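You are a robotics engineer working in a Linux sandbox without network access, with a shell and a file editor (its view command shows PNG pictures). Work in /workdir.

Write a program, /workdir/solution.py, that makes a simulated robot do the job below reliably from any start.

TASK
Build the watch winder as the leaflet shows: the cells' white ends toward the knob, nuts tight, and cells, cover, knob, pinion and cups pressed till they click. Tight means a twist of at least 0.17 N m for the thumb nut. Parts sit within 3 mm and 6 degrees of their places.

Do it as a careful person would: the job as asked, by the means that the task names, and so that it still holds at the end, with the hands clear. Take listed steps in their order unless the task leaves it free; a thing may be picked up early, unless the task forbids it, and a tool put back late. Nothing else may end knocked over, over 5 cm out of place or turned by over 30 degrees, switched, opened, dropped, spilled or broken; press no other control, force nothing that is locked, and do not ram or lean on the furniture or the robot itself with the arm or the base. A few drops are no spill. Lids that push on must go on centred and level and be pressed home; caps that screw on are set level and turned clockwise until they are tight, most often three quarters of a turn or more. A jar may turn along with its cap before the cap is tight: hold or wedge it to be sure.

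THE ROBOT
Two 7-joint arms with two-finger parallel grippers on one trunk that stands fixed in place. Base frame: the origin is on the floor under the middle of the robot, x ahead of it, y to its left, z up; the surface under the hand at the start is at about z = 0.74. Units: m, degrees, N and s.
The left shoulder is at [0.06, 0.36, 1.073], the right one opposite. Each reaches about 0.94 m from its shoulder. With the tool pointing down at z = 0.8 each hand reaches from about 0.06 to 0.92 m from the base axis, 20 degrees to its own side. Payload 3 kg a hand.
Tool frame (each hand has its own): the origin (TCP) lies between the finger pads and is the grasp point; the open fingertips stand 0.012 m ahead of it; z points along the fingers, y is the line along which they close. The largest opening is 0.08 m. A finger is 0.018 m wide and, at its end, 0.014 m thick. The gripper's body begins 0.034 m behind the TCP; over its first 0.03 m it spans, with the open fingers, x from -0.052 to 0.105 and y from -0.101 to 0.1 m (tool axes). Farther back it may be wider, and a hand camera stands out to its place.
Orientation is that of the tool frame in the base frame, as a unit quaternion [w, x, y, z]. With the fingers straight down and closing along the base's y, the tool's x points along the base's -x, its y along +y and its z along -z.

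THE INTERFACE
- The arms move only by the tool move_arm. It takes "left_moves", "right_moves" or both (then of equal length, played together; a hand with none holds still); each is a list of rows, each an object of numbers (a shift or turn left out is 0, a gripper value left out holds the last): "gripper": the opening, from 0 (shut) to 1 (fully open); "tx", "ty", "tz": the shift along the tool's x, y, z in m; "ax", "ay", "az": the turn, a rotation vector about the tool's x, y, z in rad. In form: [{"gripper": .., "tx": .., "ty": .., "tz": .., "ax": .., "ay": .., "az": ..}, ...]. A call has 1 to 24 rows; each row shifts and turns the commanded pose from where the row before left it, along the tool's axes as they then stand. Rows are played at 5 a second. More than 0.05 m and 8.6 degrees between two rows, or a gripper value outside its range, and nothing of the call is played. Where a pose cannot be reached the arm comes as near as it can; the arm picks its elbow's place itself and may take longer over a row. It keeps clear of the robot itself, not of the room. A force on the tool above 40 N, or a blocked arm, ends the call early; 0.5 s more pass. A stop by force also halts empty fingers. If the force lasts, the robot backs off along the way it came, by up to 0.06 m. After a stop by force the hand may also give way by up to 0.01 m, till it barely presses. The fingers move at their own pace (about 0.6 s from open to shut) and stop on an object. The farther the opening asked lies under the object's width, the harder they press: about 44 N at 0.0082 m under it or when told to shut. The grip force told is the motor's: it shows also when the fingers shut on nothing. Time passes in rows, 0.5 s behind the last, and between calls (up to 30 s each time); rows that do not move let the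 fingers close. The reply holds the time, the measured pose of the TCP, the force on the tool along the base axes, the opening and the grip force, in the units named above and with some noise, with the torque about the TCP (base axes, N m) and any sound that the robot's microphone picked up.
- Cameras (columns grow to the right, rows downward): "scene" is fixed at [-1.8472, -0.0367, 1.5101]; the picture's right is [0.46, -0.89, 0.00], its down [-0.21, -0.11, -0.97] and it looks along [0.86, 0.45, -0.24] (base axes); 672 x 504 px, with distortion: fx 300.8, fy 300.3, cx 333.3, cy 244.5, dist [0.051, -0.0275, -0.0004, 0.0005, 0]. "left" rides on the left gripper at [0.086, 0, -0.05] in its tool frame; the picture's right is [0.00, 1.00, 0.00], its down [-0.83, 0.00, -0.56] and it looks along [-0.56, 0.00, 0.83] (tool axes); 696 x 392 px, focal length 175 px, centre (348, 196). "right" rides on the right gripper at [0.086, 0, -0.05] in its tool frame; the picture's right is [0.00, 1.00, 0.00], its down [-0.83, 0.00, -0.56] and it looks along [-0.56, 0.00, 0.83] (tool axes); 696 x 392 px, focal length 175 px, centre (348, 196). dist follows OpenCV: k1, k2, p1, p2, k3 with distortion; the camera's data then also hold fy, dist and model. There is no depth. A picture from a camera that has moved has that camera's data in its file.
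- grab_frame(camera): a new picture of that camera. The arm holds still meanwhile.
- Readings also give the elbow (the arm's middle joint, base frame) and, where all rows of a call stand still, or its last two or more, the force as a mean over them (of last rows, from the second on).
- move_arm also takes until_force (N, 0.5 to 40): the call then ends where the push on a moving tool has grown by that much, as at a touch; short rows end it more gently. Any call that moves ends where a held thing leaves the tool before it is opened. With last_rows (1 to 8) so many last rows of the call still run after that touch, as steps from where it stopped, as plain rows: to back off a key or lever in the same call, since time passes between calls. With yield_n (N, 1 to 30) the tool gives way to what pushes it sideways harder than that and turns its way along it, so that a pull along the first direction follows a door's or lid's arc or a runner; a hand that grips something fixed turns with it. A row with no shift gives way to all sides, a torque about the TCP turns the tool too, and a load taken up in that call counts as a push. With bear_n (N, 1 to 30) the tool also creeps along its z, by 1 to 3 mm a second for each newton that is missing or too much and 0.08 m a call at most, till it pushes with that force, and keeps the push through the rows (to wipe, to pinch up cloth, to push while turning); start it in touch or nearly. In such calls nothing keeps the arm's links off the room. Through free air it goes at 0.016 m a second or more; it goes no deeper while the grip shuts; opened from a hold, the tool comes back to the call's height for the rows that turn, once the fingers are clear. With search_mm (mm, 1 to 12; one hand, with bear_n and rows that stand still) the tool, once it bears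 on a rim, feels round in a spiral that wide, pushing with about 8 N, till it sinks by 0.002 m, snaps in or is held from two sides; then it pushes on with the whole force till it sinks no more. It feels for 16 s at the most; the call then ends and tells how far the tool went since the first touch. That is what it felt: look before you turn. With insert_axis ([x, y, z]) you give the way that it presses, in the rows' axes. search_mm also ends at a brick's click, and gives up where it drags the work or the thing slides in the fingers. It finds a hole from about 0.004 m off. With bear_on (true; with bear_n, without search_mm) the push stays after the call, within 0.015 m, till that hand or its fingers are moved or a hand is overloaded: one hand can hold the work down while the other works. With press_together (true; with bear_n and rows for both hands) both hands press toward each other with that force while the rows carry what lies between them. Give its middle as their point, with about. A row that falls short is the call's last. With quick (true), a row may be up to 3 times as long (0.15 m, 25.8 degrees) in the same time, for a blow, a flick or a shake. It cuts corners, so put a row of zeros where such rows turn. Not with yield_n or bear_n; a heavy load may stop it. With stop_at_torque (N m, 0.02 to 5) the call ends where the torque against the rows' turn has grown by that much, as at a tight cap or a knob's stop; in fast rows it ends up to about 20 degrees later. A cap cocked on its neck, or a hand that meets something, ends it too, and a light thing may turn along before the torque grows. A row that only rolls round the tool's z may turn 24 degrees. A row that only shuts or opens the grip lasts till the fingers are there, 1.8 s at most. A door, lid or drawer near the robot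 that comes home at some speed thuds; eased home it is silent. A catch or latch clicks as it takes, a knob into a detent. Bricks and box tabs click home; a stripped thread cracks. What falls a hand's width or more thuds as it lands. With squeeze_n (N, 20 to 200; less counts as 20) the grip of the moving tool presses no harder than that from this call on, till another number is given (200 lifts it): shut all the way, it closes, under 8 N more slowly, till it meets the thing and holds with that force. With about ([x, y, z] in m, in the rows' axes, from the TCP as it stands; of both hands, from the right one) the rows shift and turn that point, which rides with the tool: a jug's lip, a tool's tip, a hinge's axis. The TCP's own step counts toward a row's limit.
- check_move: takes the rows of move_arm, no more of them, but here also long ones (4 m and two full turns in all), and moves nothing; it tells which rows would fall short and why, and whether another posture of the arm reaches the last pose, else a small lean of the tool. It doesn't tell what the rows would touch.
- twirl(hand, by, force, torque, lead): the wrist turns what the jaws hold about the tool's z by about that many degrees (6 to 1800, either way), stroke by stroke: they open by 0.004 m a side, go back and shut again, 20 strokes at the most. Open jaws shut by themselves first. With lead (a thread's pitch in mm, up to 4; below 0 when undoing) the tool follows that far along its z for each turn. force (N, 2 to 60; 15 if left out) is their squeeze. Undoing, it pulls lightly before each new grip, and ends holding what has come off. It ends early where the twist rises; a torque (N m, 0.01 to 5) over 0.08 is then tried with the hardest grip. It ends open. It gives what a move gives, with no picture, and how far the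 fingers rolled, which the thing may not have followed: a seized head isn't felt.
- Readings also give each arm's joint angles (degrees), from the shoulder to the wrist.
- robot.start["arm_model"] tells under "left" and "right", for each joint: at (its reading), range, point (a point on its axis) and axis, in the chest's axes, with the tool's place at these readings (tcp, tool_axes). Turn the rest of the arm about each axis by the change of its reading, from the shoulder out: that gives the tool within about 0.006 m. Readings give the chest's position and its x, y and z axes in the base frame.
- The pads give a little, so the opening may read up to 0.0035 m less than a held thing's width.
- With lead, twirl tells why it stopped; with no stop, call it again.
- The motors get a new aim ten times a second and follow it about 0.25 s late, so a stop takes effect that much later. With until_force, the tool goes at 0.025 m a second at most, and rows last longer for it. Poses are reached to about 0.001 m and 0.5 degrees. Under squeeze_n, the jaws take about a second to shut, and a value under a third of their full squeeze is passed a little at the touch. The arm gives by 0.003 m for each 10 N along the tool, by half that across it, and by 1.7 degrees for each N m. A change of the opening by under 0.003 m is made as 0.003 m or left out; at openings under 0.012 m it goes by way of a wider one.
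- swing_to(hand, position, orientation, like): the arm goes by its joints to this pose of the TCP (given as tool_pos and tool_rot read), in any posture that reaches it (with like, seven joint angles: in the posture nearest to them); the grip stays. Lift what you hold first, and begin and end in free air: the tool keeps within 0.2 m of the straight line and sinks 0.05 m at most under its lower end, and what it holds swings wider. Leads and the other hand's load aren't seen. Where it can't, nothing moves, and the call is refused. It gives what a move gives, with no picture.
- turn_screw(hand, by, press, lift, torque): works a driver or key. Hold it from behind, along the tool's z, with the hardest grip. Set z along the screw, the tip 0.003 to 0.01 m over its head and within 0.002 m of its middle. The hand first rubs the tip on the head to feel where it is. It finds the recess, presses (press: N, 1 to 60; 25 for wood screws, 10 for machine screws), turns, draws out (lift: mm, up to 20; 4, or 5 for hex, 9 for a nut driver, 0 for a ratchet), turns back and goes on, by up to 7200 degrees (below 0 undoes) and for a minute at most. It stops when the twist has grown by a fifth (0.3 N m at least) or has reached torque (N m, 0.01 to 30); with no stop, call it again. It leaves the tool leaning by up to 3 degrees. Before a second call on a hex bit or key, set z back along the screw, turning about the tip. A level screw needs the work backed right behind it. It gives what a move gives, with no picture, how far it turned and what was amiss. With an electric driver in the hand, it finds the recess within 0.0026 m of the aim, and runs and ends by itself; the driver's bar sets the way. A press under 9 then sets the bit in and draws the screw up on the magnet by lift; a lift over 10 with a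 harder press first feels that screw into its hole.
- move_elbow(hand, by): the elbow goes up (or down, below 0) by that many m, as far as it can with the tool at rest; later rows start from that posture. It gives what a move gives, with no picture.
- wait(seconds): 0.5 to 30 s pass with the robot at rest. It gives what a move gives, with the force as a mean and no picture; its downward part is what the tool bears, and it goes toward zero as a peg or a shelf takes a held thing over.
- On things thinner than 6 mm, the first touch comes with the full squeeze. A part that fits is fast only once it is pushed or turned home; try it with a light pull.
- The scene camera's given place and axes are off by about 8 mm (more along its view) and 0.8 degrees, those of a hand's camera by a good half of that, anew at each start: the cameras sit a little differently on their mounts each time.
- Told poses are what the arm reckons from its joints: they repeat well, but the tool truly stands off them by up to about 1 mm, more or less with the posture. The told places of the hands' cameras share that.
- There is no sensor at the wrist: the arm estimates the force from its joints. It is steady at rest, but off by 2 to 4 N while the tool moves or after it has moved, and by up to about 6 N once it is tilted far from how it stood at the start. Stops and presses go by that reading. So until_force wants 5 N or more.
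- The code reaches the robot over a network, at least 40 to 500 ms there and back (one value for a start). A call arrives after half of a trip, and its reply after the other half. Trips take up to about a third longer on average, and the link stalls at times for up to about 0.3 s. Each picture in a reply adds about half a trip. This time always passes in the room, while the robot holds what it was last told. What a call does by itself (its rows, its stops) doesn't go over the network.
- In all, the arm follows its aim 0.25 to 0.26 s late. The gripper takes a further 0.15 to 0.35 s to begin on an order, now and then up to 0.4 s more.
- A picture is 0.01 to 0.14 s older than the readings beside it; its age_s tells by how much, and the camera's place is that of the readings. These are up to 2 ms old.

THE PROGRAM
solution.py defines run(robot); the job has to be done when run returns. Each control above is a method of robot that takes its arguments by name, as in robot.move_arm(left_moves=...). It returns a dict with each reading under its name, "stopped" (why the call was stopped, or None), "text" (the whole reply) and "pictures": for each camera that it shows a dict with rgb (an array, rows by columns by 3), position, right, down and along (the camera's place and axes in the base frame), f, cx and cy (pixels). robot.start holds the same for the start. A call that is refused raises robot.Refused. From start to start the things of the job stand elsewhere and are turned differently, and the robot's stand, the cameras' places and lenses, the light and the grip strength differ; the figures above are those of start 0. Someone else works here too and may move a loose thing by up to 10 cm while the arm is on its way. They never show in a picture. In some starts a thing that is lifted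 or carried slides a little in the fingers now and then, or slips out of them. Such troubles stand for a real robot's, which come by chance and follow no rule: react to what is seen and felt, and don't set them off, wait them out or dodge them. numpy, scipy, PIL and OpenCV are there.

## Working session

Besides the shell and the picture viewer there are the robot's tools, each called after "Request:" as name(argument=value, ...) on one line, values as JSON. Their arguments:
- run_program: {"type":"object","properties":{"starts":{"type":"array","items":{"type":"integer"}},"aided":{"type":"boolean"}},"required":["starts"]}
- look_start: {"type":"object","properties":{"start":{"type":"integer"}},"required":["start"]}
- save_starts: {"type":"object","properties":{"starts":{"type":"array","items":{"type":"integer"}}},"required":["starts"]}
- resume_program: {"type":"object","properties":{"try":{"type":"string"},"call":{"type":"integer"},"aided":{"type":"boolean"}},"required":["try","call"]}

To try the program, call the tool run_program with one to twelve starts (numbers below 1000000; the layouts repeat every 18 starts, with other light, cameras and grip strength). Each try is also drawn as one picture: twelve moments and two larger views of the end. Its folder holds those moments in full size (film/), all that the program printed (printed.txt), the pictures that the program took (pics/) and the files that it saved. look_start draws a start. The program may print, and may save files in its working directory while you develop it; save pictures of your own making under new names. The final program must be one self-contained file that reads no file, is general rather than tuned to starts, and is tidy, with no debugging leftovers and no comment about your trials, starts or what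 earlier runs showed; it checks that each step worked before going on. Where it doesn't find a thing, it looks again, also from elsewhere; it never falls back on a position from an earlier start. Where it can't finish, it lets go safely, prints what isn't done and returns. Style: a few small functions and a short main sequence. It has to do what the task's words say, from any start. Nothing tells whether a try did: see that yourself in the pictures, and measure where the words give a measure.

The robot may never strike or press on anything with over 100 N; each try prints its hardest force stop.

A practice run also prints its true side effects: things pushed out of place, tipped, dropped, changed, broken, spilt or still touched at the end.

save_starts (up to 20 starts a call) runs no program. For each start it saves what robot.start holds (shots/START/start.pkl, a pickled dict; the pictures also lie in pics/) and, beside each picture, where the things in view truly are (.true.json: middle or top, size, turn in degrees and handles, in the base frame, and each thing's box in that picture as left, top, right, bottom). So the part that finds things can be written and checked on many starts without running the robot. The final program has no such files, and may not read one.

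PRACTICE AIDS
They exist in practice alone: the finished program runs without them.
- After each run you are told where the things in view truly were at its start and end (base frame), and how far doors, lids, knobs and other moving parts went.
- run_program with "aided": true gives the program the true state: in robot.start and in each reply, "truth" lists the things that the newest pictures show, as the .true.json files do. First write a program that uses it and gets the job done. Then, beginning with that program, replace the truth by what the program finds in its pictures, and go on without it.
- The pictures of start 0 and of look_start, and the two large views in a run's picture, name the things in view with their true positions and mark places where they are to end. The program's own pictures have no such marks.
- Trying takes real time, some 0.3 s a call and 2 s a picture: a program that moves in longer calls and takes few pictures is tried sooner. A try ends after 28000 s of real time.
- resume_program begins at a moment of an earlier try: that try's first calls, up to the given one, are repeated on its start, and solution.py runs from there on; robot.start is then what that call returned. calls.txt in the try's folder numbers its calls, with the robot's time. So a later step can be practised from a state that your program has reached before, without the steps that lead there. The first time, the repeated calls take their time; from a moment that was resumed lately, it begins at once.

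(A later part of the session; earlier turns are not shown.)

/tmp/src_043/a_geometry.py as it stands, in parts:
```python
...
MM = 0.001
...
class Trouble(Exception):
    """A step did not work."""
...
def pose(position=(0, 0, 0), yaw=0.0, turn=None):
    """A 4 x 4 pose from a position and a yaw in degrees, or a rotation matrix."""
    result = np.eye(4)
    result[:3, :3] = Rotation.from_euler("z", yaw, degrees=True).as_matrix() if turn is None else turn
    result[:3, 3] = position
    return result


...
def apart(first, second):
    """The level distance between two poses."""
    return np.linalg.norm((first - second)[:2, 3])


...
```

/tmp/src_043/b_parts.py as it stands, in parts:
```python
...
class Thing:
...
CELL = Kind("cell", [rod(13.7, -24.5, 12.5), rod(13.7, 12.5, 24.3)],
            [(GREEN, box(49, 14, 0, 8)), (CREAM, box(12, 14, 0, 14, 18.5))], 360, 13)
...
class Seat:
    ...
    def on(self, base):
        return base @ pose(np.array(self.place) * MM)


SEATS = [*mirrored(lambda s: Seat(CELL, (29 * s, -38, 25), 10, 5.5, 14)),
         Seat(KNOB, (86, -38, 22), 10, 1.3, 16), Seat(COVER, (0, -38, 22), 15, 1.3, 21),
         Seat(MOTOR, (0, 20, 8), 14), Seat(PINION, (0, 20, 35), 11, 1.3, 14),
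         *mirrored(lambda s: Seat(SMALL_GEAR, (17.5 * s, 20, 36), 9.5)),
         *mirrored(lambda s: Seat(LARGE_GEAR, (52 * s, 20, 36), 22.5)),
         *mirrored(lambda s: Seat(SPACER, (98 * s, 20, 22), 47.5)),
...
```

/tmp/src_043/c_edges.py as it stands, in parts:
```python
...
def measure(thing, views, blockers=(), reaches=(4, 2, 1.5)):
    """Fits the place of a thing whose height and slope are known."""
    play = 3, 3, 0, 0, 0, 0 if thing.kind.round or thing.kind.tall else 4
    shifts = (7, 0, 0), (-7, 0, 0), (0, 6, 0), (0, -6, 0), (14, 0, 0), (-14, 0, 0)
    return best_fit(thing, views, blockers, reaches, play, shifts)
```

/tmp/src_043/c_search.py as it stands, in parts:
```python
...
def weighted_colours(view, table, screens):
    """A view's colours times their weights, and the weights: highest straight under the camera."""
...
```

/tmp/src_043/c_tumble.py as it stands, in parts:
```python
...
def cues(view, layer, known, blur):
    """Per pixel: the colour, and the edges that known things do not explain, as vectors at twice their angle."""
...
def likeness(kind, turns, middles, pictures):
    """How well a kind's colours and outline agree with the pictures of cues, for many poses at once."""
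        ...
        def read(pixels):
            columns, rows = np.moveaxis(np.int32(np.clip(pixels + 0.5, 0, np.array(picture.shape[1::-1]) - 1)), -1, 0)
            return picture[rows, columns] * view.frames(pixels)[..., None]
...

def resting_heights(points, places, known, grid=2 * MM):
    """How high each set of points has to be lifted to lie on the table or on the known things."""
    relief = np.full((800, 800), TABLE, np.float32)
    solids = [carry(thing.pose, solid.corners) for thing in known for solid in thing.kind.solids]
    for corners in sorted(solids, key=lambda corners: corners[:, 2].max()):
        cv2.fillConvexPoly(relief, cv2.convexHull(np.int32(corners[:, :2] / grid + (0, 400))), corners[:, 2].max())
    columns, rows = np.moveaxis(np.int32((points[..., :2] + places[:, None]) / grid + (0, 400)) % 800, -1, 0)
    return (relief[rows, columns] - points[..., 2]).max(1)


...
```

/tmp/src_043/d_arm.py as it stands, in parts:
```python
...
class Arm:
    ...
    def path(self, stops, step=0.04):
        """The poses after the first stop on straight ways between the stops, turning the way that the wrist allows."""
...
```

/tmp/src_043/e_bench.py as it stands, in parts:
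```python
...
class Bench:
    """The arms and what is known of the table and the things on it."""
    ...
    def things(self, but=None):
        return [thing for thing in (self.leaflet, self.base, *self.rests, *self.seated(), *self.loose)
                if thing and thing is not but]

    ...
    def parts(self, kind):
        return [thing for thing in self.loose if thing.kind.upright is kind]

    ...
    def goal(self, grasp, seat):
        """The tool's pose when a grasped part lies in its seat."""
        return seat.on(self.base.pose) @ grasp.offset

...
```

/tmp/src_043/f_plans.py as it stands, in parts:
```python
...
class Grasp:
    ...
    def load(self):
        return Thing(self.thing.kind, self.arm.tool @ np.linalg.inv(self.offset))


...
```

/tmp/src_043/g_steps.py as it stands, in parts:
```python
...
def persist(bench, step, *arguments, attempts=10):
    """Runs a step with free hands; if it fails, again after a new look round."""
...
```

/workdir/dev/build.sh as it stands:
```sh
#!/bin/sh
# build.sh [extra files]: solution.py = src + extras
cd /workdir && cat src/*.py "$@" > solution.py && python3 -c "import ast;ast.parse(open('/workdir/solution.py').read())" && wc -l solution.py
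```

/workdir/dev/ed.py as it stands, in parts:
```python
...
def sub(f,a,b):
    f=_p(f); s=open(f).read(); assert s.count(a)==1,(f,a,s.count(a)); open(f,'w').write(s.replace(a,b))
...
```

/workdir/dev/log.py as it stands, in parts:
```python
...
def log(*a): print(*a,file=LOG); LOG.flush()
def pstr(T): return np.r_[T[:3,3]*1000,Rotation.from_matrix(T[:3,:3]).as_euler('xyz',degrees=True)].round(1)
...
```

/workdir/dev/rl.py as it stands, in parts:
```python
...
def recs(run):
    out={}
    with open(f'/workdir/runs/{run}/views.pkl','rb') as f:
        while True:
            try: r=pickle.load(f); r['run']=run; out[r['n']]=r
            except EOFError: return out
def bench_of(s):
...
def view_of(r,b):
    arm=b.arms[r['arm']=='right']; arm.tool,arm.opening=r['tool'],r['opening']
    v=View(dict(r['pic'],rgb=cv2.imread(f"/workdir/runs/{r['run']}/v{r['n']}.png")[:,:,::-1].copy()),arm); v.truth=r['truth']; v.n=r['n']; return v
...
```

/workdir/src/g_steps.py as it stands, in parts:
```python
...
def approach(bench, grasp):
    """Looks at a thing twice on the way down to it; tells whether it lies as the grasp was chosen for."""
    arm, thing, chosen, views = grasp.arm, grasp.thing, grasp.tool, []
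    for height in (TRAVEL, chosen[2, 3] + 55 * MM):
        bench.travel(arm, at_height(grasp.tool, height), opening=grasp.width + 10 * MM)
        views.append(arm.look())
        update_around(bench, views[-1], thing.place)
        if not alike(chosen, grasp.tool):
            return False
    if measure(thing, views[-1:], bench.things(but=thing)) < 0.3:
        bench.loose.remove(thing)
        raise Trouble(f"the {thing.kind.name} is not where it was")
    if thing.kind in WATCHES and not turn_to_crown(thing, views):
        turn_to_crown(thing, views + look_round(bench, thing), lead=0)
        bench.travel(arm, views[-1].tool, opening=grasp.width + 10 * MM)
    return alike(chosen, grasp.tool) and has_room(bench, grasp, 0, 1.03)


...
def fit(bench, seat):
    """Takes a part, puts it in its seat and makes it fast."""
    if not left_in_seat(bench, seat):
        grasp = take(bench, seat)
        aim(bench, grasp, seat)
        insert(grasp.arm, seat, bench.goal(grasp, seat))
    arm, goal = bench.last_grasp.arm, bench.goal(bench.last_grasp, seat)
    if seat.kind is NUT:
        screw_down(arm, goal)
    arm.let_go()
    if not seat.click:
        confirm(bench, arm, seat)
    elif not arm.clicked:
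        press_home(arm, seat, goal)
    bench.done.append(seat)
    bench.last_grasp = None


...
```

```bash
cd /workdir; ls runs/044_start1000/pics | grep png | tr '\n' ' '; echo; head -3 runs/044_start1000/calls.txt; sed -n 135,215p runs/044_start1000/calls.txt | tr '\n' ';'; echo; cat runs/044_start1000/pics/150_right.json; python3 - <<'E'
import cv2,numpy as np,glob,json
d='/workdir/runs/044_start1000/pics/'
ns=['104_left','107_left','117_left','121_left','129_right','133_right','137_right','140_right','150_right','153_right','156_right']
ims=[]
for n in ns:
    im=cv2.imread(d+n+'.png'); cv2.putText(im,n,(5,20),0,0.7,(0,255,255),2); ims.append(im)
    print(n,json.load(open(d+n+'.json')).get('position'))
while len(ims)%3: ims.append(np.zeros_like(ims[0]))
cv2.imwrite('/workdir/pics/a.png',np.vstack([np.hstack(ims[i:i+3]) for i in range(0,len(ims),3)]))
E
```

```text
000_left.png 000_right.png 000_scene.png 004_left.png 006_left.png 009_left.png 011_left.png 015_right.png 018_right.png 020_right.png 023_right.png 025_right.png 028_right.png 032_left.png 034_left.png 037_left.png 040_left.png 042_left.png 045_left.png 047_left.png 050_left.png 054_right.png 057_right.png 059_right.png 062_right.png 064_right.png 068_left.png 072_left.png 083_left.png 086_left.png 089_left.png 104_left.png 107_left.png 117_left.png 121_left.png 129_right.png 133_right.png 137_right.png 140_right.png 150_right.png 153_right.png 156_right.png 188_left.png 190_left.png 192_left.png 194_left.png 197_right.png 200_right.png 202_right.png 204_right.png 206_right.png 208_right.png 212_left.png 214_left.png 216_left.png 220_left.png 224_left.png 229_left.png 234_right.png 239_right.png 243_right.png 249_right.png 253_right.png 258_right.png 262_right.png 283_left.png 285_left.png 287_left.png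 289_left.png 292_right.png 294_right.png 296_right.png 299_right.png 301_right.png 303_right.png 306_left.png 308_left.png 310_left.png 315_left.png 319_left.png 323_left.png 329_right.png 333_right.png 337_right.png 342_right.png 358_left.png 361_left.png 363_left.png 365_left.png 368_right.png 370_right.png 372_right.png 374_right.png 376_right.png 378_right.png 382_left.png 384_left.png 386_left.png 389_left.png 393_left.png 398_left.png 403_right.png 407_right.png 412_right.png 416_right.png 436_left.png 438_left.png 440_left.png 442_left.png 445_right.png 447_right.png 449_right.png 451_right.png 453_right.png 455_right.png 458_left.png 461_left.png 463_left.png 466_left.png 470_left.png 474_left.png 480_right.png 484_right.png 488_right.png 492_right.png 509_left.png 511_left.png 513_left.png 515_left.png 518_right.png 520_right.png 526_right.png 529_right.png 531_right.png 533_right.png 536_left.png 538_left.png 540_left.png 544_left.png 548_left.png 553_left.png 558_right.png 574_left.png 576_left.png 578_left.png 580_left.png 584_right.png 586_right.png 588_right.png 590_right.png 592_right.png 594_right.png 598_left.png 600_left.png 602_left.png 605_left.png 609_left.png 614_left.png 619_right.png 635_left.png 637_left.png 639_left.png 641_left.png 644_right.png 647_right.png 649_right.png 651_right.png 653_right.png 655_right.png 658_left.png 660_left.png 662_left.png 665_left.png 669_left.png 673_left.png 679_right.png 683_right.png 687_right.png 691_right.png 711_left.png 713_left.png 715_left.png 717_left.png 720_right.png 722_right.png 724_right.png 726_right.png 728_right.png 730_right.png 733_left.png 735_left.png 737_left.png 742_left.png 746_left.png 750_left.png 755_right.png 767_left.png 769_left.png 771_left.png 773_left.png 776_right.png 778_right.png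 780_right.png 783_right.png 785_right.png 787_right.png 790_left.png 792_left.png 794_left.png 797_left.png 801_left.png 805_left.png 810_right.png 
1 3.3 s move_arm
2 7.3 s move_arm
3 7.7 s grab_frame
135 274.6 s move_arm;136 275.7 s move_arm;137 277.8 s move_arm;138 279.5 s move_arm;139 281.2 s move_arm;140 282.4 s move_arm;141 283.6 s move_arm;142 284.6 s move_arm;143 285.7 s move_arm;144 286.8 s move_arm;145 287.8 s move_arm;146 289.8 s move_arm;147 292.1 s move_arm;148 294.6 s move_arm;149 296.2 s move_arm;150 297.5 s move_arm;151 301.1 s move_arm;152 302.2 s move_arm;153 305.0 s move_arm;154 306.4 s move_elbow;155 309.8 s swing_to;156 312.0 s move_arm;157 312.5 s grab_frame;158 315.9 s move_arm;159 316.2 s grab_frame;160 319.1 s move_arm;161 319.4 s grab_frame;162 322.1 s move_arm;163 322.5 s grab_frame;164 325.2 s move_arm;165 327.4 s move_arm;166 327.7 s grab_frame;167 330.9 s move_arm;168 331.3 s grab_frame;169 334.1 s move_arm;170 334.4 s grab_frame;171 338.1 s move_arm;172 338.4 s grab_frame;173 340.2 s move_arm;174 340.6 s grab_frame;175 343.3 s move_arm;176 343.6 s grab_frame;177 348.4 s move_arm;178 351.5 s move_arm;179 351.8 s grab_frame;180 354.6 s move_arm;181 355.1 s grab_frame;182 358.0 s move_arm;183 358.4 s grab_frame;184 368.9 s move_arm;185 373.2 s move_arm;186 373.5 s grab_frame;187 375.0 s move_arm;188 378.5 s move_arm;189 382.8 s move_arm;190 383.2 s grab_frame;191 384.7 s move_arm;192 388.2 s move_arm;193 392.4 s move_arm;194 392.8 s grab_frame;195 400.5 s move_arm;196 403.9 s move_arm;197 407.6 s move_arm;198 412.7 s move_arm;199 413.1 s grab_frame;200 414.8 s move_arm;201 418.3 s move_arm;202 422.6 s move_arm;203 423.1 s grab_frame;204 424.6 s move_arm;205 428.1 s move_arm;206 432.4 s move_arm;207 432.8 s grab_frame;208 439.5 s move_arm;209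 445.2 s move_arm;210 448.0 s move_arm;211 452.3 s move_arm;212 452.6 s grab_frame;213 454.3 s move_arm;214 457.8 s move_arm;215 461.9 s move_arm;
{"position": [0.507, 0.0527, 0.8228], "right": [-0.9359, -0.3522, 0.0068], "down": [-0.2871, 0.7738, 0.5645], "along": [-0.2041, 0.5264, -0.8254], "f": 175.3, "cx": 348.0, "cy": 196.0, "age_s": 0.079}104_left [0.4683, 0.1568, 0.9405]
107_left [0.4685, 0.1582, 0.8583]
117_left [0.4688, 0.1572, 0.8233]
121_left [0.4382, 0.1546, 0.853]
129_right [0.4373, 0.1539, 0.9388]
133_right [0.4431, 0.1592, 0.8585]
137_right [0.5077, 0.0526, 0.9408]
140_right [0.5051, 0.0522, 0.8584]
150_right [0.507, 0.0527, 0.8228]
153_right [0.486, -0.188, 0.8886]
156_right [0.4864, -0.1887, 0.8506]
```

View /workdir/pics/a.png

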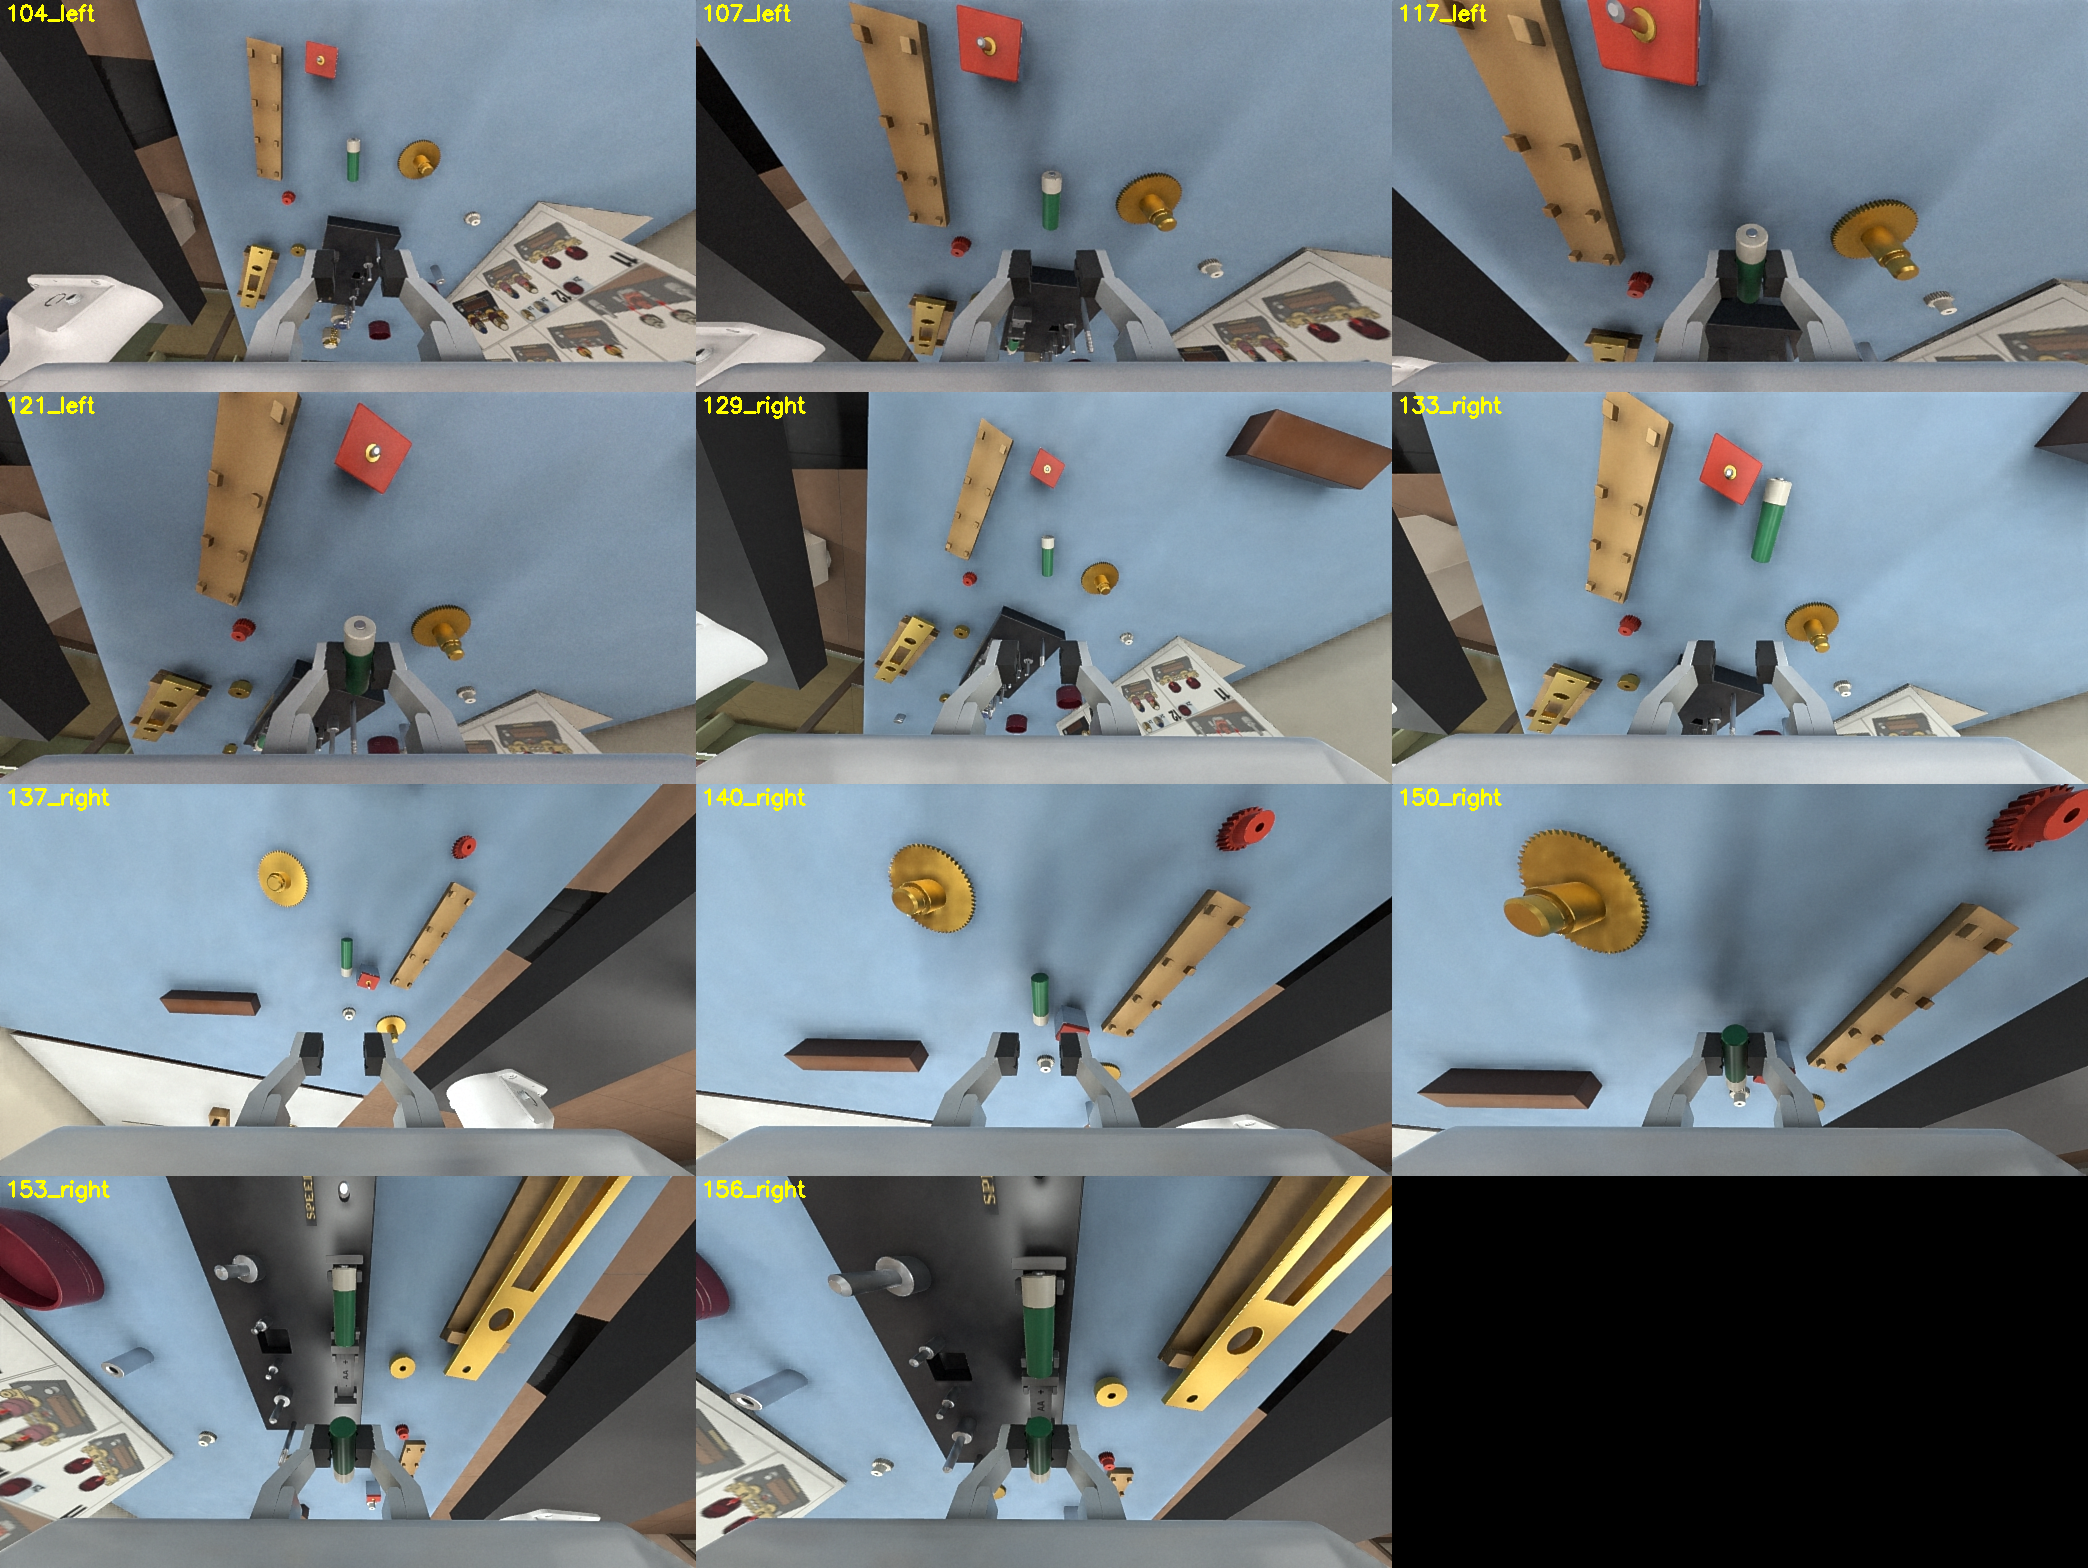

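```bash
cd /workdir; python3 - <<'E'
import cv2,numpy as np,glob,json
d='/workdir/runs/044_start1000/pics/'
ns=['220_left','224_left','229_left','234_right','239_right','243_right','249_right','253_right','258_right','262_right','337_right','342_right']
ims=[]
for n in ns:
    im=cv2.imread(d+n+'.png'); cv2.putText(im,n,(5,20),0,0.7,(0,255,255),2); ims.append(im)
    print(n,json.load(open(d+n+'.json')).get('position'))
while len(ims)%3: ims.append(np.zeros_like(ims[0]))
cv2.imwrite('/workdir/pics/a.png',np.vstack([np.hstack(ims[i:i+3]) for i in range(0,len(ims),3)]))
E
```

```text
220_left [0.5539, 0.1717, 0.8601]
224_left [0.4268, 0.2042, 0.8604]
229_left [0.418, 0.0726, 0.8589]
234_right [0.4046, -0.2198, 0.8591]
239_right [0.4686, -0.3369, 0.8601]
243_right [0.5724, -0.2555, 0.861]
249_right [0.4018, -0.6019, 0.8588]
253_right [0.3401, -0.7191, 0.8603]
258_right [0.4668, -0.761, 0.8594]
262_right [0.4855, -0.1889, 0.8736]
337_right [0.3391, -0.7718, 0.8614]
342_right [0.4858, -0.1879, 0.8736]
```

View /workdir/pics/a.png

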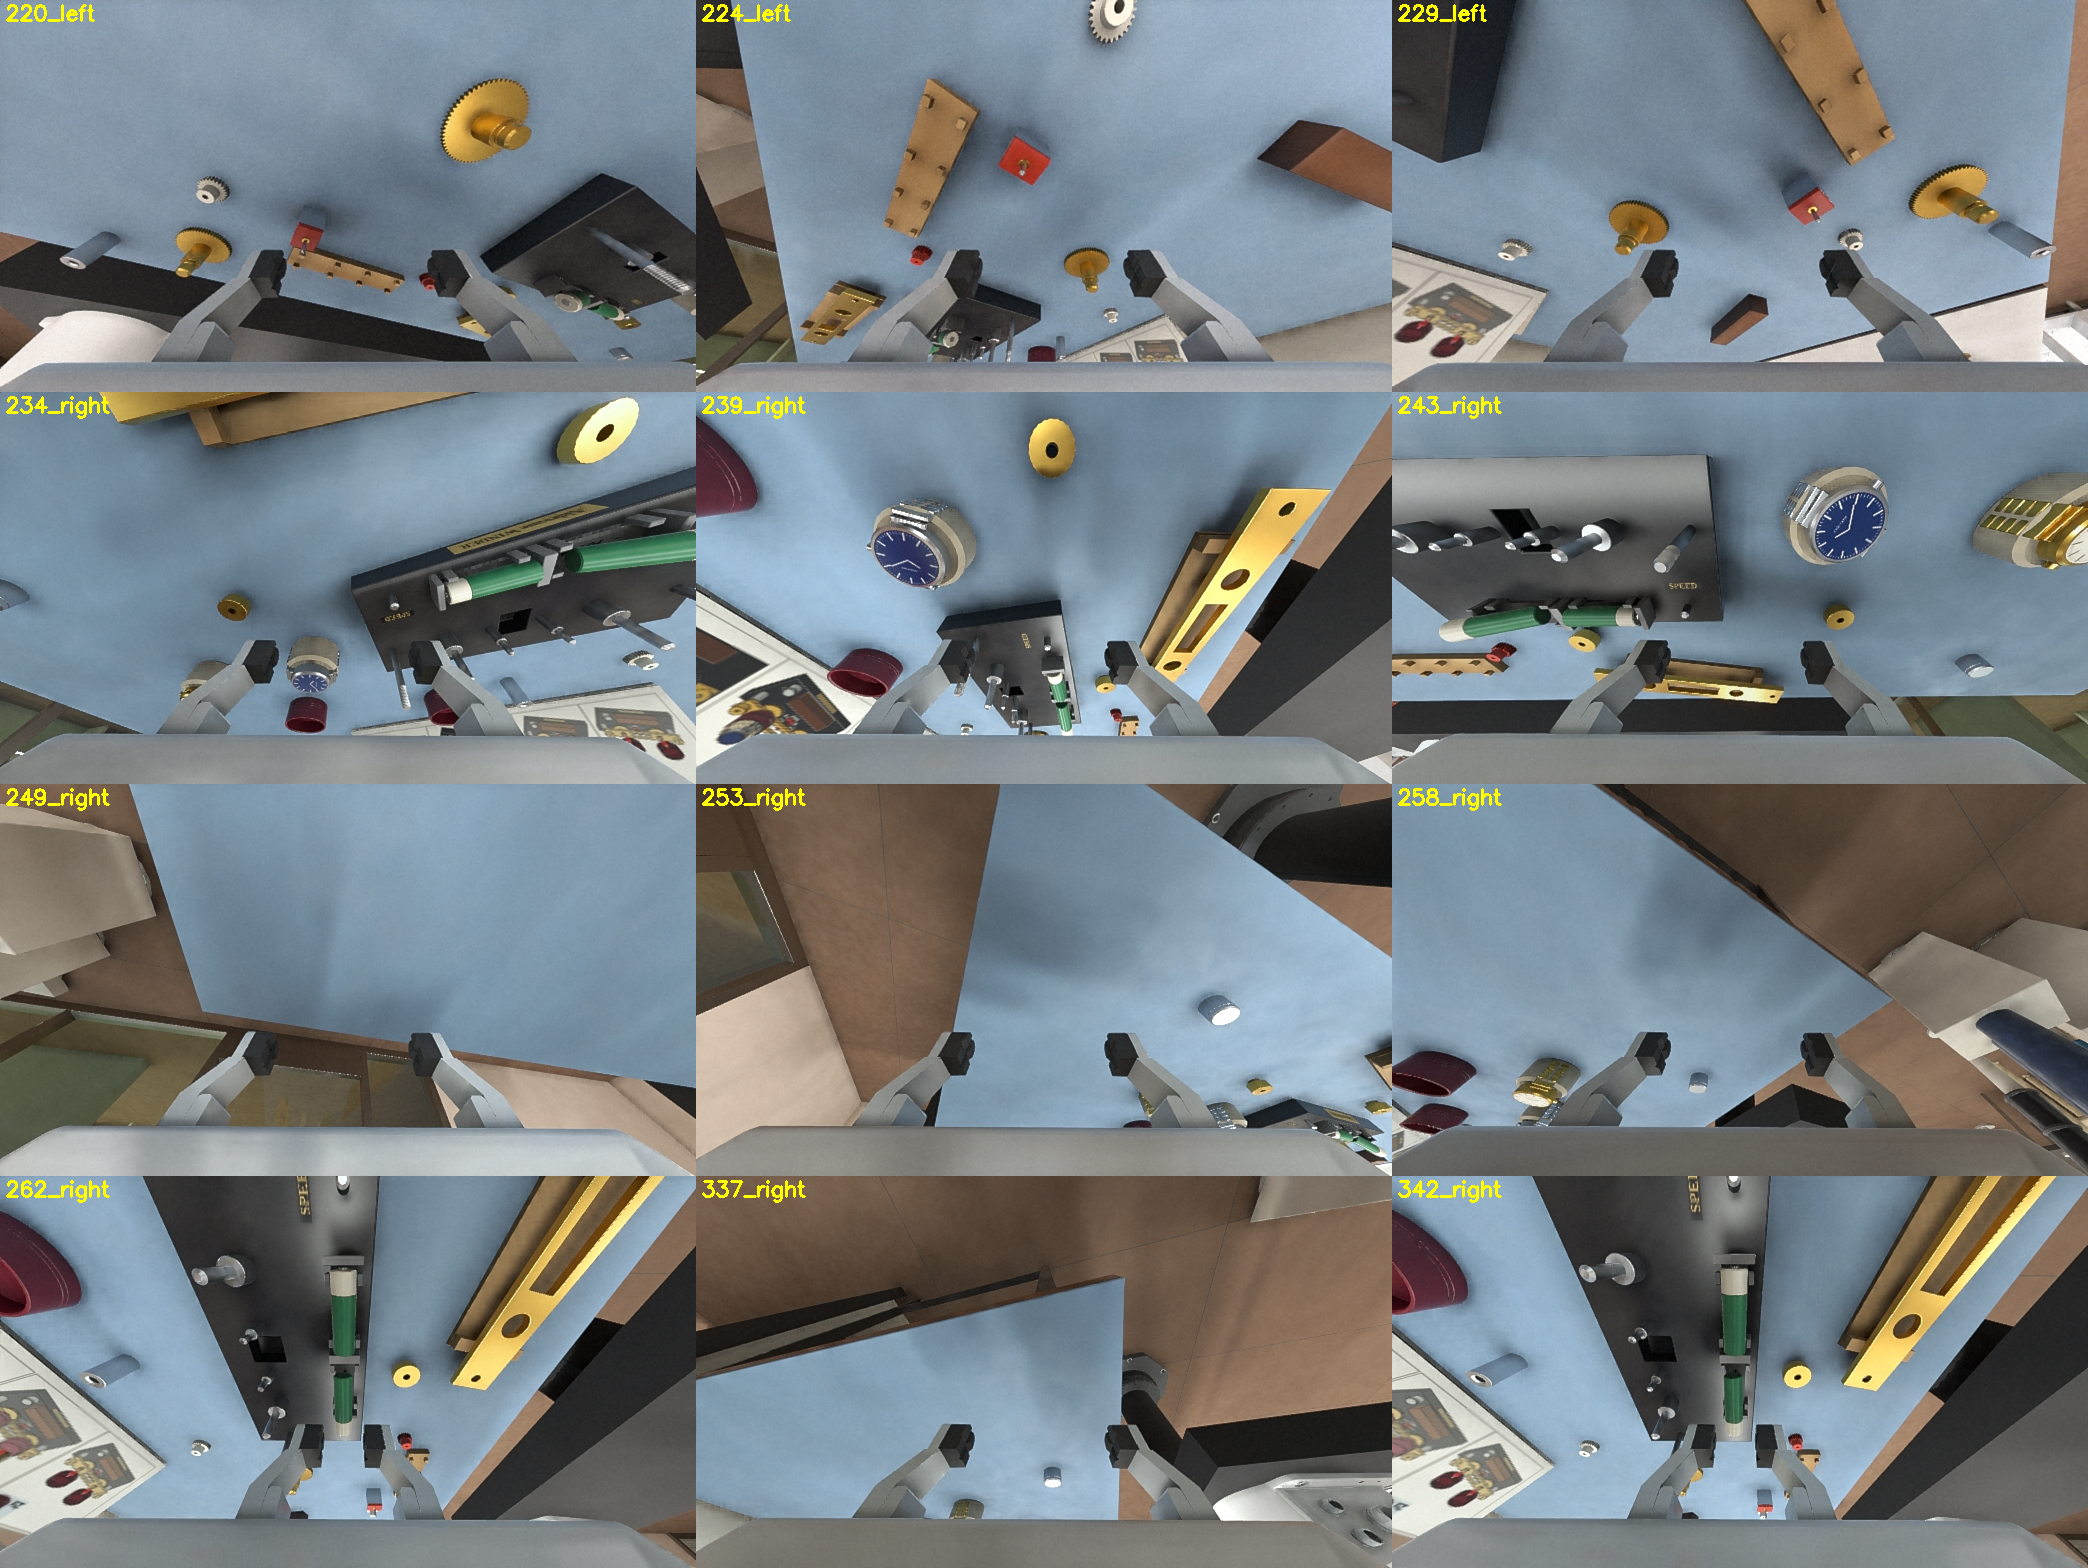

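```bash
cd /workdir/dev; cat rl.py dl.py i1.py | head -90; grep -h "there True cell" ../runs/0{38,39,40,41,42,43}_*/log.txt | awk '{for(i=1;i<=NF;i++) if($i=="dyaw") print $(i+1)}' | sort -n | uniq -c; tail -30 log.py
```

```text
from dl import *
import sys
KD={k.name+(f'#{i}' if i else ''):k for u in[BASE,LEAFLET,CELL_REST,BRIDGE_REST,*PARTS] for i,k in enumerate(u.postures)}
NAMES={'base':'winder base','bridge':'brass bridge','cover':'cell cover','cup':'watch cup','pinion':'red pinion','knob':'speed knob'}
class FR: start={f'{h}_{k}':v for h,s in(('left',1),('right',-1)) for k,v in dict(tool_rot=[0,0,1,0],tool_pos=[0.35,0.55*s,1.05],grip_width=0.08,**{'joint angles':[0]*7}).items()}
def recs(run):
    out={}
    with open(f'/workdir/runs/{run}/views.pkl','rb') as f:
        while True:
            try: r=pickle.load(f); r['run']=run; out[r['n']]=r
            except EOFError: return out
def bench_of(s):
    b=Bench(FR())
    if s['table']: c=np.array(s['table']); b.table=Solid(c[:4]/MM,c[4:]/MM,edges='')
    for a,m,h in zip(b.arms,s['mounts'],s['held']):
        a.mount=np.array(m); a.grasp=h and Grasp(a,Thing(KD[h[0]],np.eye(4)),np.array(h[1]),h[2])
    for n,p in s['things']:
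        t=Thing(KD[n],np.array(p))
        if n=='leaflet': b.leaflet=t
        elif n=='base': b.base=t
        elif 'rest' in n: b.rests.append(t)
        else: b.loose.append(t)
    b.done=SEATS[:s['done']]; b.surveys=s['surveys']; return b
def view_of(r,b):
    arm=b.arms[r['arm']=='right']; arm.tool,arm.opening=r['tool'],r['opening']
    v=View(dict(r['pic'],rgb=cv2.imread(f"/workdir/runs/{r['run']}/v{r['n']}.png")[:,:,::-1].copy()),arm); v.truth=r['truth']; v.n=r['n']; return v
def at(run,n):
    r=recs(run)[n]; b=bench_of(r['state']); return b,view_of(r,b)
def draw(ch,table,things,g=0.0022):
    a=ch.colours(0.012,g)[0]*[1,1,2]
    l=np.stack([a[...,2]+(2*a[...,0]+a[...,1])/3,a[...,2]+(-a[...,0]+a[...,1])/3,a[...,2]-(a[...,0]+2*a[...,1])/3],-1)
    im=np.ascontiguousarray(np.clip(np.exp(l)*120,0,255).astype(np.uint8)[...,::-1])
    if table: cv2.polylines(im,[np.int32((table.corners[:4,:2]-ch.low)/g)],True,(255,0,0))
    for t in things:
        cv2.polylines(im,[cv2.convexHull(np.int32((carry(t.pose,t.kind.corners)[:,:2]-ch.low)/g+0.5))],True,(0,255,0))
        cv2.putText(im,t.kind.name[:7],np.int32((t.place[:2]-ch.low)/g+[8,-8]),0,0.35,(255,255,255))
    return im
import glob,pickle,types,json,time,os
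import numpy as np
np.set_printoptions(precision=2,suppress=True,linewidth=220)
SRC=''.join(open(f).read() for f in sorted(glob.glob('/workdir/src/*.py')))
exec(compile(SRC,'SRC','exec'),globals())
class FakeArm:
    def __init__(s,name): s.name=name; s.mount=np.eye(4)
def mkview(pic,arm):
    arm.tool=pose(pic['tool_pos'],turn=pic['tool_R']); arm.opening=pic['grip']; v=View(pic,arm); v.pic=pic; return v
def loadset(run):
    arms={h:FakeArm(h) for h in ('left','right')}; V={}
    for f in sorted(glob.glob(f'/workdir/runs/{run}/v_*.pkl')):
        n=os.path.basename(f)[2:-4]; V[n]=mkview(pickle.load(open(f,'rb')),arms[n.split('_')[0]])
    truth={}
    for v in V.values():
        for t in v.pic['truth']: truth[(t['name'],tuple(t['centre']))]=t
    return arms,V,list(truth.values())
RUNS=[os.path.basename(p) for p in sorted(glob.glob('/workdir/runs/00[67]_*'))]
def mstr(m): return np.r_[m[:3,3]*1000,Rotation.from_matrix(m[:3,:3]).as_rotvec(degrees=True)]
def pstr(T): return np.r_[T[:3,3]*1000,Rotation.from_matrix(T[:3,:3]).as_euler('xyz',degrees=True)]
def overlay(view,things,blockers=(),sz=380,pad=6):
    P=[outline(t,view,blockers)[1] for t in things]; uv=np.vstack(P)
    if len(uv)==0: return np.zeros((sz,sz,3),np.uint8)
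    c=(uv.min(0)+uv.max(0))/2; r=(uv.max(0)-uv.min(0)).max()/2+pad; k=sz/(2*r)
    M=np.array([[k,0,sz/2-k*c[0]],[0,k,sz/2-k*c[1]]])
    im=cv2.warpAffine(view.image[...,::-1].astype(np.uint8),M,(sz,sz),flags=cv2.INTER_CUBIC)
    for q in uv@M[:,:2].T+M[:,2]: cv2.circle(im,(int(q[0]*16),int(q[1]*16)),10,(0,255,0),-1,cv2.LINE_AA,4)
    return im
def sheet(ims,n,path='/workdir/pics/a.png'):
    ims=list(ims)
    while len(ims)%n: ims.append(ims[0]*0)
    cv2.imwrite(path,np.vstack([np.hstack(ims[i:i+n]) for i in range(0,len(ims),n)]))
# i1.py RUN FROM TO kindname : redo an inspect offline, print the best fits per group of views
from rl import *
run,a,z,name=sys.argv[1],int(sys.argv[2]),int(sys.argv[3]),sys.argv[4]
R=recs(run); ns=[n for n in R if a<n<=z]; b=bench_of(R[ns[0]]['state']); b.loose=[t for t in b.loose if t.kind.upright is not KD[name]]
V=[view_of(R[n],b) for n in ns]
for v in V: print(v.n,v.arm.name,pstr(v.tool).round())
tr=[t for v in V for t in v.truth if t['name']==NAMES.get(name,name)]; print(tr[0]['centre'],tr[0]['yaw'],tr[0]['tilt'])
place=Thing(KD[name],pose((float(sys.argv[5])/1000,float(sys.argv[6])/1000,TABLE)))
views=V[:int(sys.argv[7]) if len(sys.argv)>7 else 3]
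F=guess(b,views,KD[name],*around(place,0.045))
for r,t in F[:6]: print('guess %.0f'%r,KD[name].postures.index(t.kind),pstr(t.pose).round(1))
G=sorted(guess_any_pose(b,views,place),key=lambda p:-p[0])
for r,t in G[:4]: print('any %.0f'%r,KD[name].postures.index(t.kind),pstr(t.pose).round(1))
sheet([overlay(v,[x[0][1]],b.things(),330,30) for x in (F,G) if x for v in views],len(views))
      1 -2
     21 -1
     72 -0
     89 0
     27 1
    log('  SEATED',seat.kind.name,'click',arm.clicked,'agree %.2f'%a,pstr(np.linalg.inv(home)@t.pose),_true(v,seat.kind,home))
_wrap('confirm',None,_seated)
_st=Arm.straighten
def _st2(self): log('  straighten',self.name); _st(self)
Arm.straighten=_st2
for _n,_sig in (('press',0),('wiggle',0)):
    def _mk(n,f):
        def g(self,goal,*a,**k):
            r=f(self,goal,*a,**k); log(f'  {n}{a}{k or ""} h {r*1000:.1f} off {((self.tool-goal)[:2,3]*1000).round(1)} click {self.clicked}'); return r
        return g
    setattr(Arm,_n,_mk(_n,getattr(Arm,_n)))
_binit=Bench.__init__
def _binit2(self,robot):
    _binit(self,robot); DEV['bench']=self
    if 'STATE' in globals():
        DEV['n'],s=STATE; KD={_kn(k):k for u in[BASE,LEAFLET,CELL_REST,BRIDGE_REST,*PARTS] for k in u.postures}; c=np.array(s['table']); self.table=Solid(c[:4]/MM,c[4:]/MM,edges=''); self.surveys=s['surveys']; self.stocked=True
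        for a,m,h in zip(self.arms,s['mounts'],s['held']):
            a.mount=np.array(m); a.grasp=h and Grasp(a,Thing(KD[h[0]],np.eye(4)),np.array(h[1]),h[2])
        for n,p in s['things']:
            t=Thing(KD[n],np.array(p))
            if n=='leaflet': self.leaflet=t
            elif n=='base': self.base=t
            elif 'rest' in n: self.rests.append(t)
            else: self.loose.append(t)
        self.done=SEATS[:s['done']]
Bench.__init__=_binit2
if 'STATE' in globals():
    def run(robot):
        bench=Bench(robot)
        for seat in SEATS[len(bench.done):globals().get('UNTIL',99)]: persist(bench,fit,seat)
```

```bash
cd /workdir/dev; cat ed.py; python3 - <<'E'
import re
p='/workdir/src/c_tumble.py'; s=open(p).read()
s=s.replace('''def resting_heights(''','''def turn_to_white_end(cell, view, known):
    """Turns a cell end for end, about its middle or that of its green part, if the view shows it that way round."""
    places = cell.pose @ [pose(), pose(yaw=180), pose((-12 * MM, 0, 0), 180)]
    pictures = {view: cues(view, weighted_colours(view, None, ()), known, 1.5)}
    cell.pose = places[likeness(CELL, places[:, :3, :3], places[:, :3] @ (*CELL.middle, 1), pictures).argmax()]


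def resting_heights(''',1)
open(p,'w').write(s)
E
cat > pol.py <<'E'
from rl import *
import re
bad=0;n=0;M=[]
for d in sorted(glob.glob('/workdir/runs/03[2-9]_*')+glob.glob('/workdir/runs/04[0-3]_*')):
    run=os.path.basename(d)
    if not os.path.exists(d+'/log.txt'): continue
    last=None;ns=[]
    for l in open(d+'/log.txt'):
        m=re.match(r'\s+#(\d+) look',l)
        if m: last=int(m[1])
        m=re.match(r'\s+there True cell \[([^\]]*)\].*dyaw (\S+)',l)
        if m: ns.append((last,np.array(m[1].split(),float),float(m[2])))
    if not ns: continue
    R=recs(run)
    for k,p,dy in ns:
        try: b=bench_of(R[k]['state']); v=view_of(R[k],b)
        except Exception as e: continue
        P=pose(p[:3]/1000,turn=Rotation.from_euler('xyz',p[3:],degrees=True).as_matrix())
        me=min(b.parts(CELL),key=lambda t:apart(t.pose,P)); known=b.things(but=me)
        pics={v:cues(v,weighted_colours(v,None,()),known,1.5)}
        for j,st in enumerate([P,P@pose(yaw=180),P@pose((-.012,0,0),180)]):
            c=Thing(CELL,st); measure(c,[v],known); before=c.pose
            places=c.pose@[pose(),pose(yaw=180),pose((-12*MM,0,0),180)]
            L=likeness(CELL,places[:,:3,:3],places[:,:3]@(*CELL.middle,1),pics)
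            mg=(L[0]-L[1:].max())*(1 if j==0 else -1); M.append((j,mg)); n+=1
            if mg<0.1 or abs(dy)>10: bad+=mg<0; print(run,k,j,p.round(),dy,L,pstr(np.linalg.inv(P)@before).round(1))
M=np.array(M); print(n,bad,[np.percentile(M[M[:,0]==j,1],[0,1,5,50]) for j in range(3)])
E
OMP_NUM_THREADS=1 OPENBLAS_NUM_THREADS=1 python3 pol.py
```

```text
def _p(f): return '/workdir/'+f if '/' in f else f'/workdir/src/{f}.py'
def sub(f,a,b):
    f=_p(f); s=open(f).read(); assert s.count(a)==1,(f,a,s.count(a)); open(f,'w').write(s.replace(a,b))
def between(f,a,b,new):
    f=_p(f); s=open(f).read(); i=s.index(a); j=s.index(b,i) if b else len(s); open(f,'w').write(s[:i]+new+s[j:])
032_start20 161 2 [432.  68. 740.   0.   0.   0.] -1.0 [0.53 0.22 0.6 ] [ -12.2   -0.     0.     0.     0.  -179.9]
035_start100 116 2 [ 521.  206.  740.    0.    0. -172.] 0.0 [0.78 0.48 0.87] [-12.4  -0.    0.    0.    0.  179.9]
041_start164 96 0 [436.  67. 740.   0.   0.   1.] -1.0 [0.57 0.37 0.47] [0. 0. 0. 0. 0. 0.]
041_start164 96 2 [436.  67. 740.   0.   0.   1.] -1.0 [0.5  0.11 0.58] [-12.1  -0.    0.    0.    0.  179.6]
043_start182 95 2 [435.  67. 740.   0.   0.   0.] -0.0 [0.5  0.12 0.6 ] [ -12.   -0.    0.    0.    0. -180.]
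1104 0 [array([0.1 , 0.1 , 0.12, 0.19]), array([0.1 , 0.12, 0.13, 0.19]), array([0.07, 0.1 , 0.12, 0.17])]
```

```bash
cd /workdir/dev; python3 - <<'E'
from ed import *
sub('g_steps','''        raise Trouble(f"the {thing.kind.name} is not where it was")
''','''        raise Trouble(f"the {thing.kind.name} is not where it was")
    if thing.kind is CELL:
        turn_to_white_end(thing, views[-1], bench.things(but=thing))
''')
sub('g_steps','''    arm, goal = bench.last_grasp.arm, bench.goal(bench.last_grasp, seat)
''','''    arm, goal = bench.last_grasp.arm, bench.goal(bench.last_grasp, seat)
    arm.handled = Thing(seat.kind, seat.on(bench.base.pose))
''')
E
cat > x10.py <<'E'

# ======== experiment: one cell is misread end for end
X10=dict(active=True,flipped=None,which=int(np.random.default_rng().integers(2)))
_tw=turn_to_white_end
def turn_to_white_end(cell,view,known):
    if X10['active'] and len(DEV['bench'].done)==X10['which']:
        before=cell.pose; _tw(cell,view,known)
        if cell.pose[:3,0]@before[:3,0]>0: cell.pose=before@pose((-.012,0,0),180); log(' X10 FLIP')
        else: cell.pose=before
    else:
        before=cell.pose; _tw(cell,view,known)
        if cell.pose[:3,0]@before[:3,0]<0: log(' POLARITY TURNED')
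_ins=insert
def insert(arm,seat,goal):
    if len(DEV['bench'].done)==X10['which']: X10['active']=False
    return _ins(arm,seat,goal)
def run(robot):
    bench=Bench(robot)
    try:
        persist(bench,bring_base_in_reach)
        for seat in SEATS[:2]: persist(bench,fit,seat,attempts=5)
        print('cells done')
    except Trouble as e: print('Stopped',e)
    persist(bench,Bench.park)
E
./build.sh dev/log.py dev/x10.py
```

```text
1922 solution.py
```

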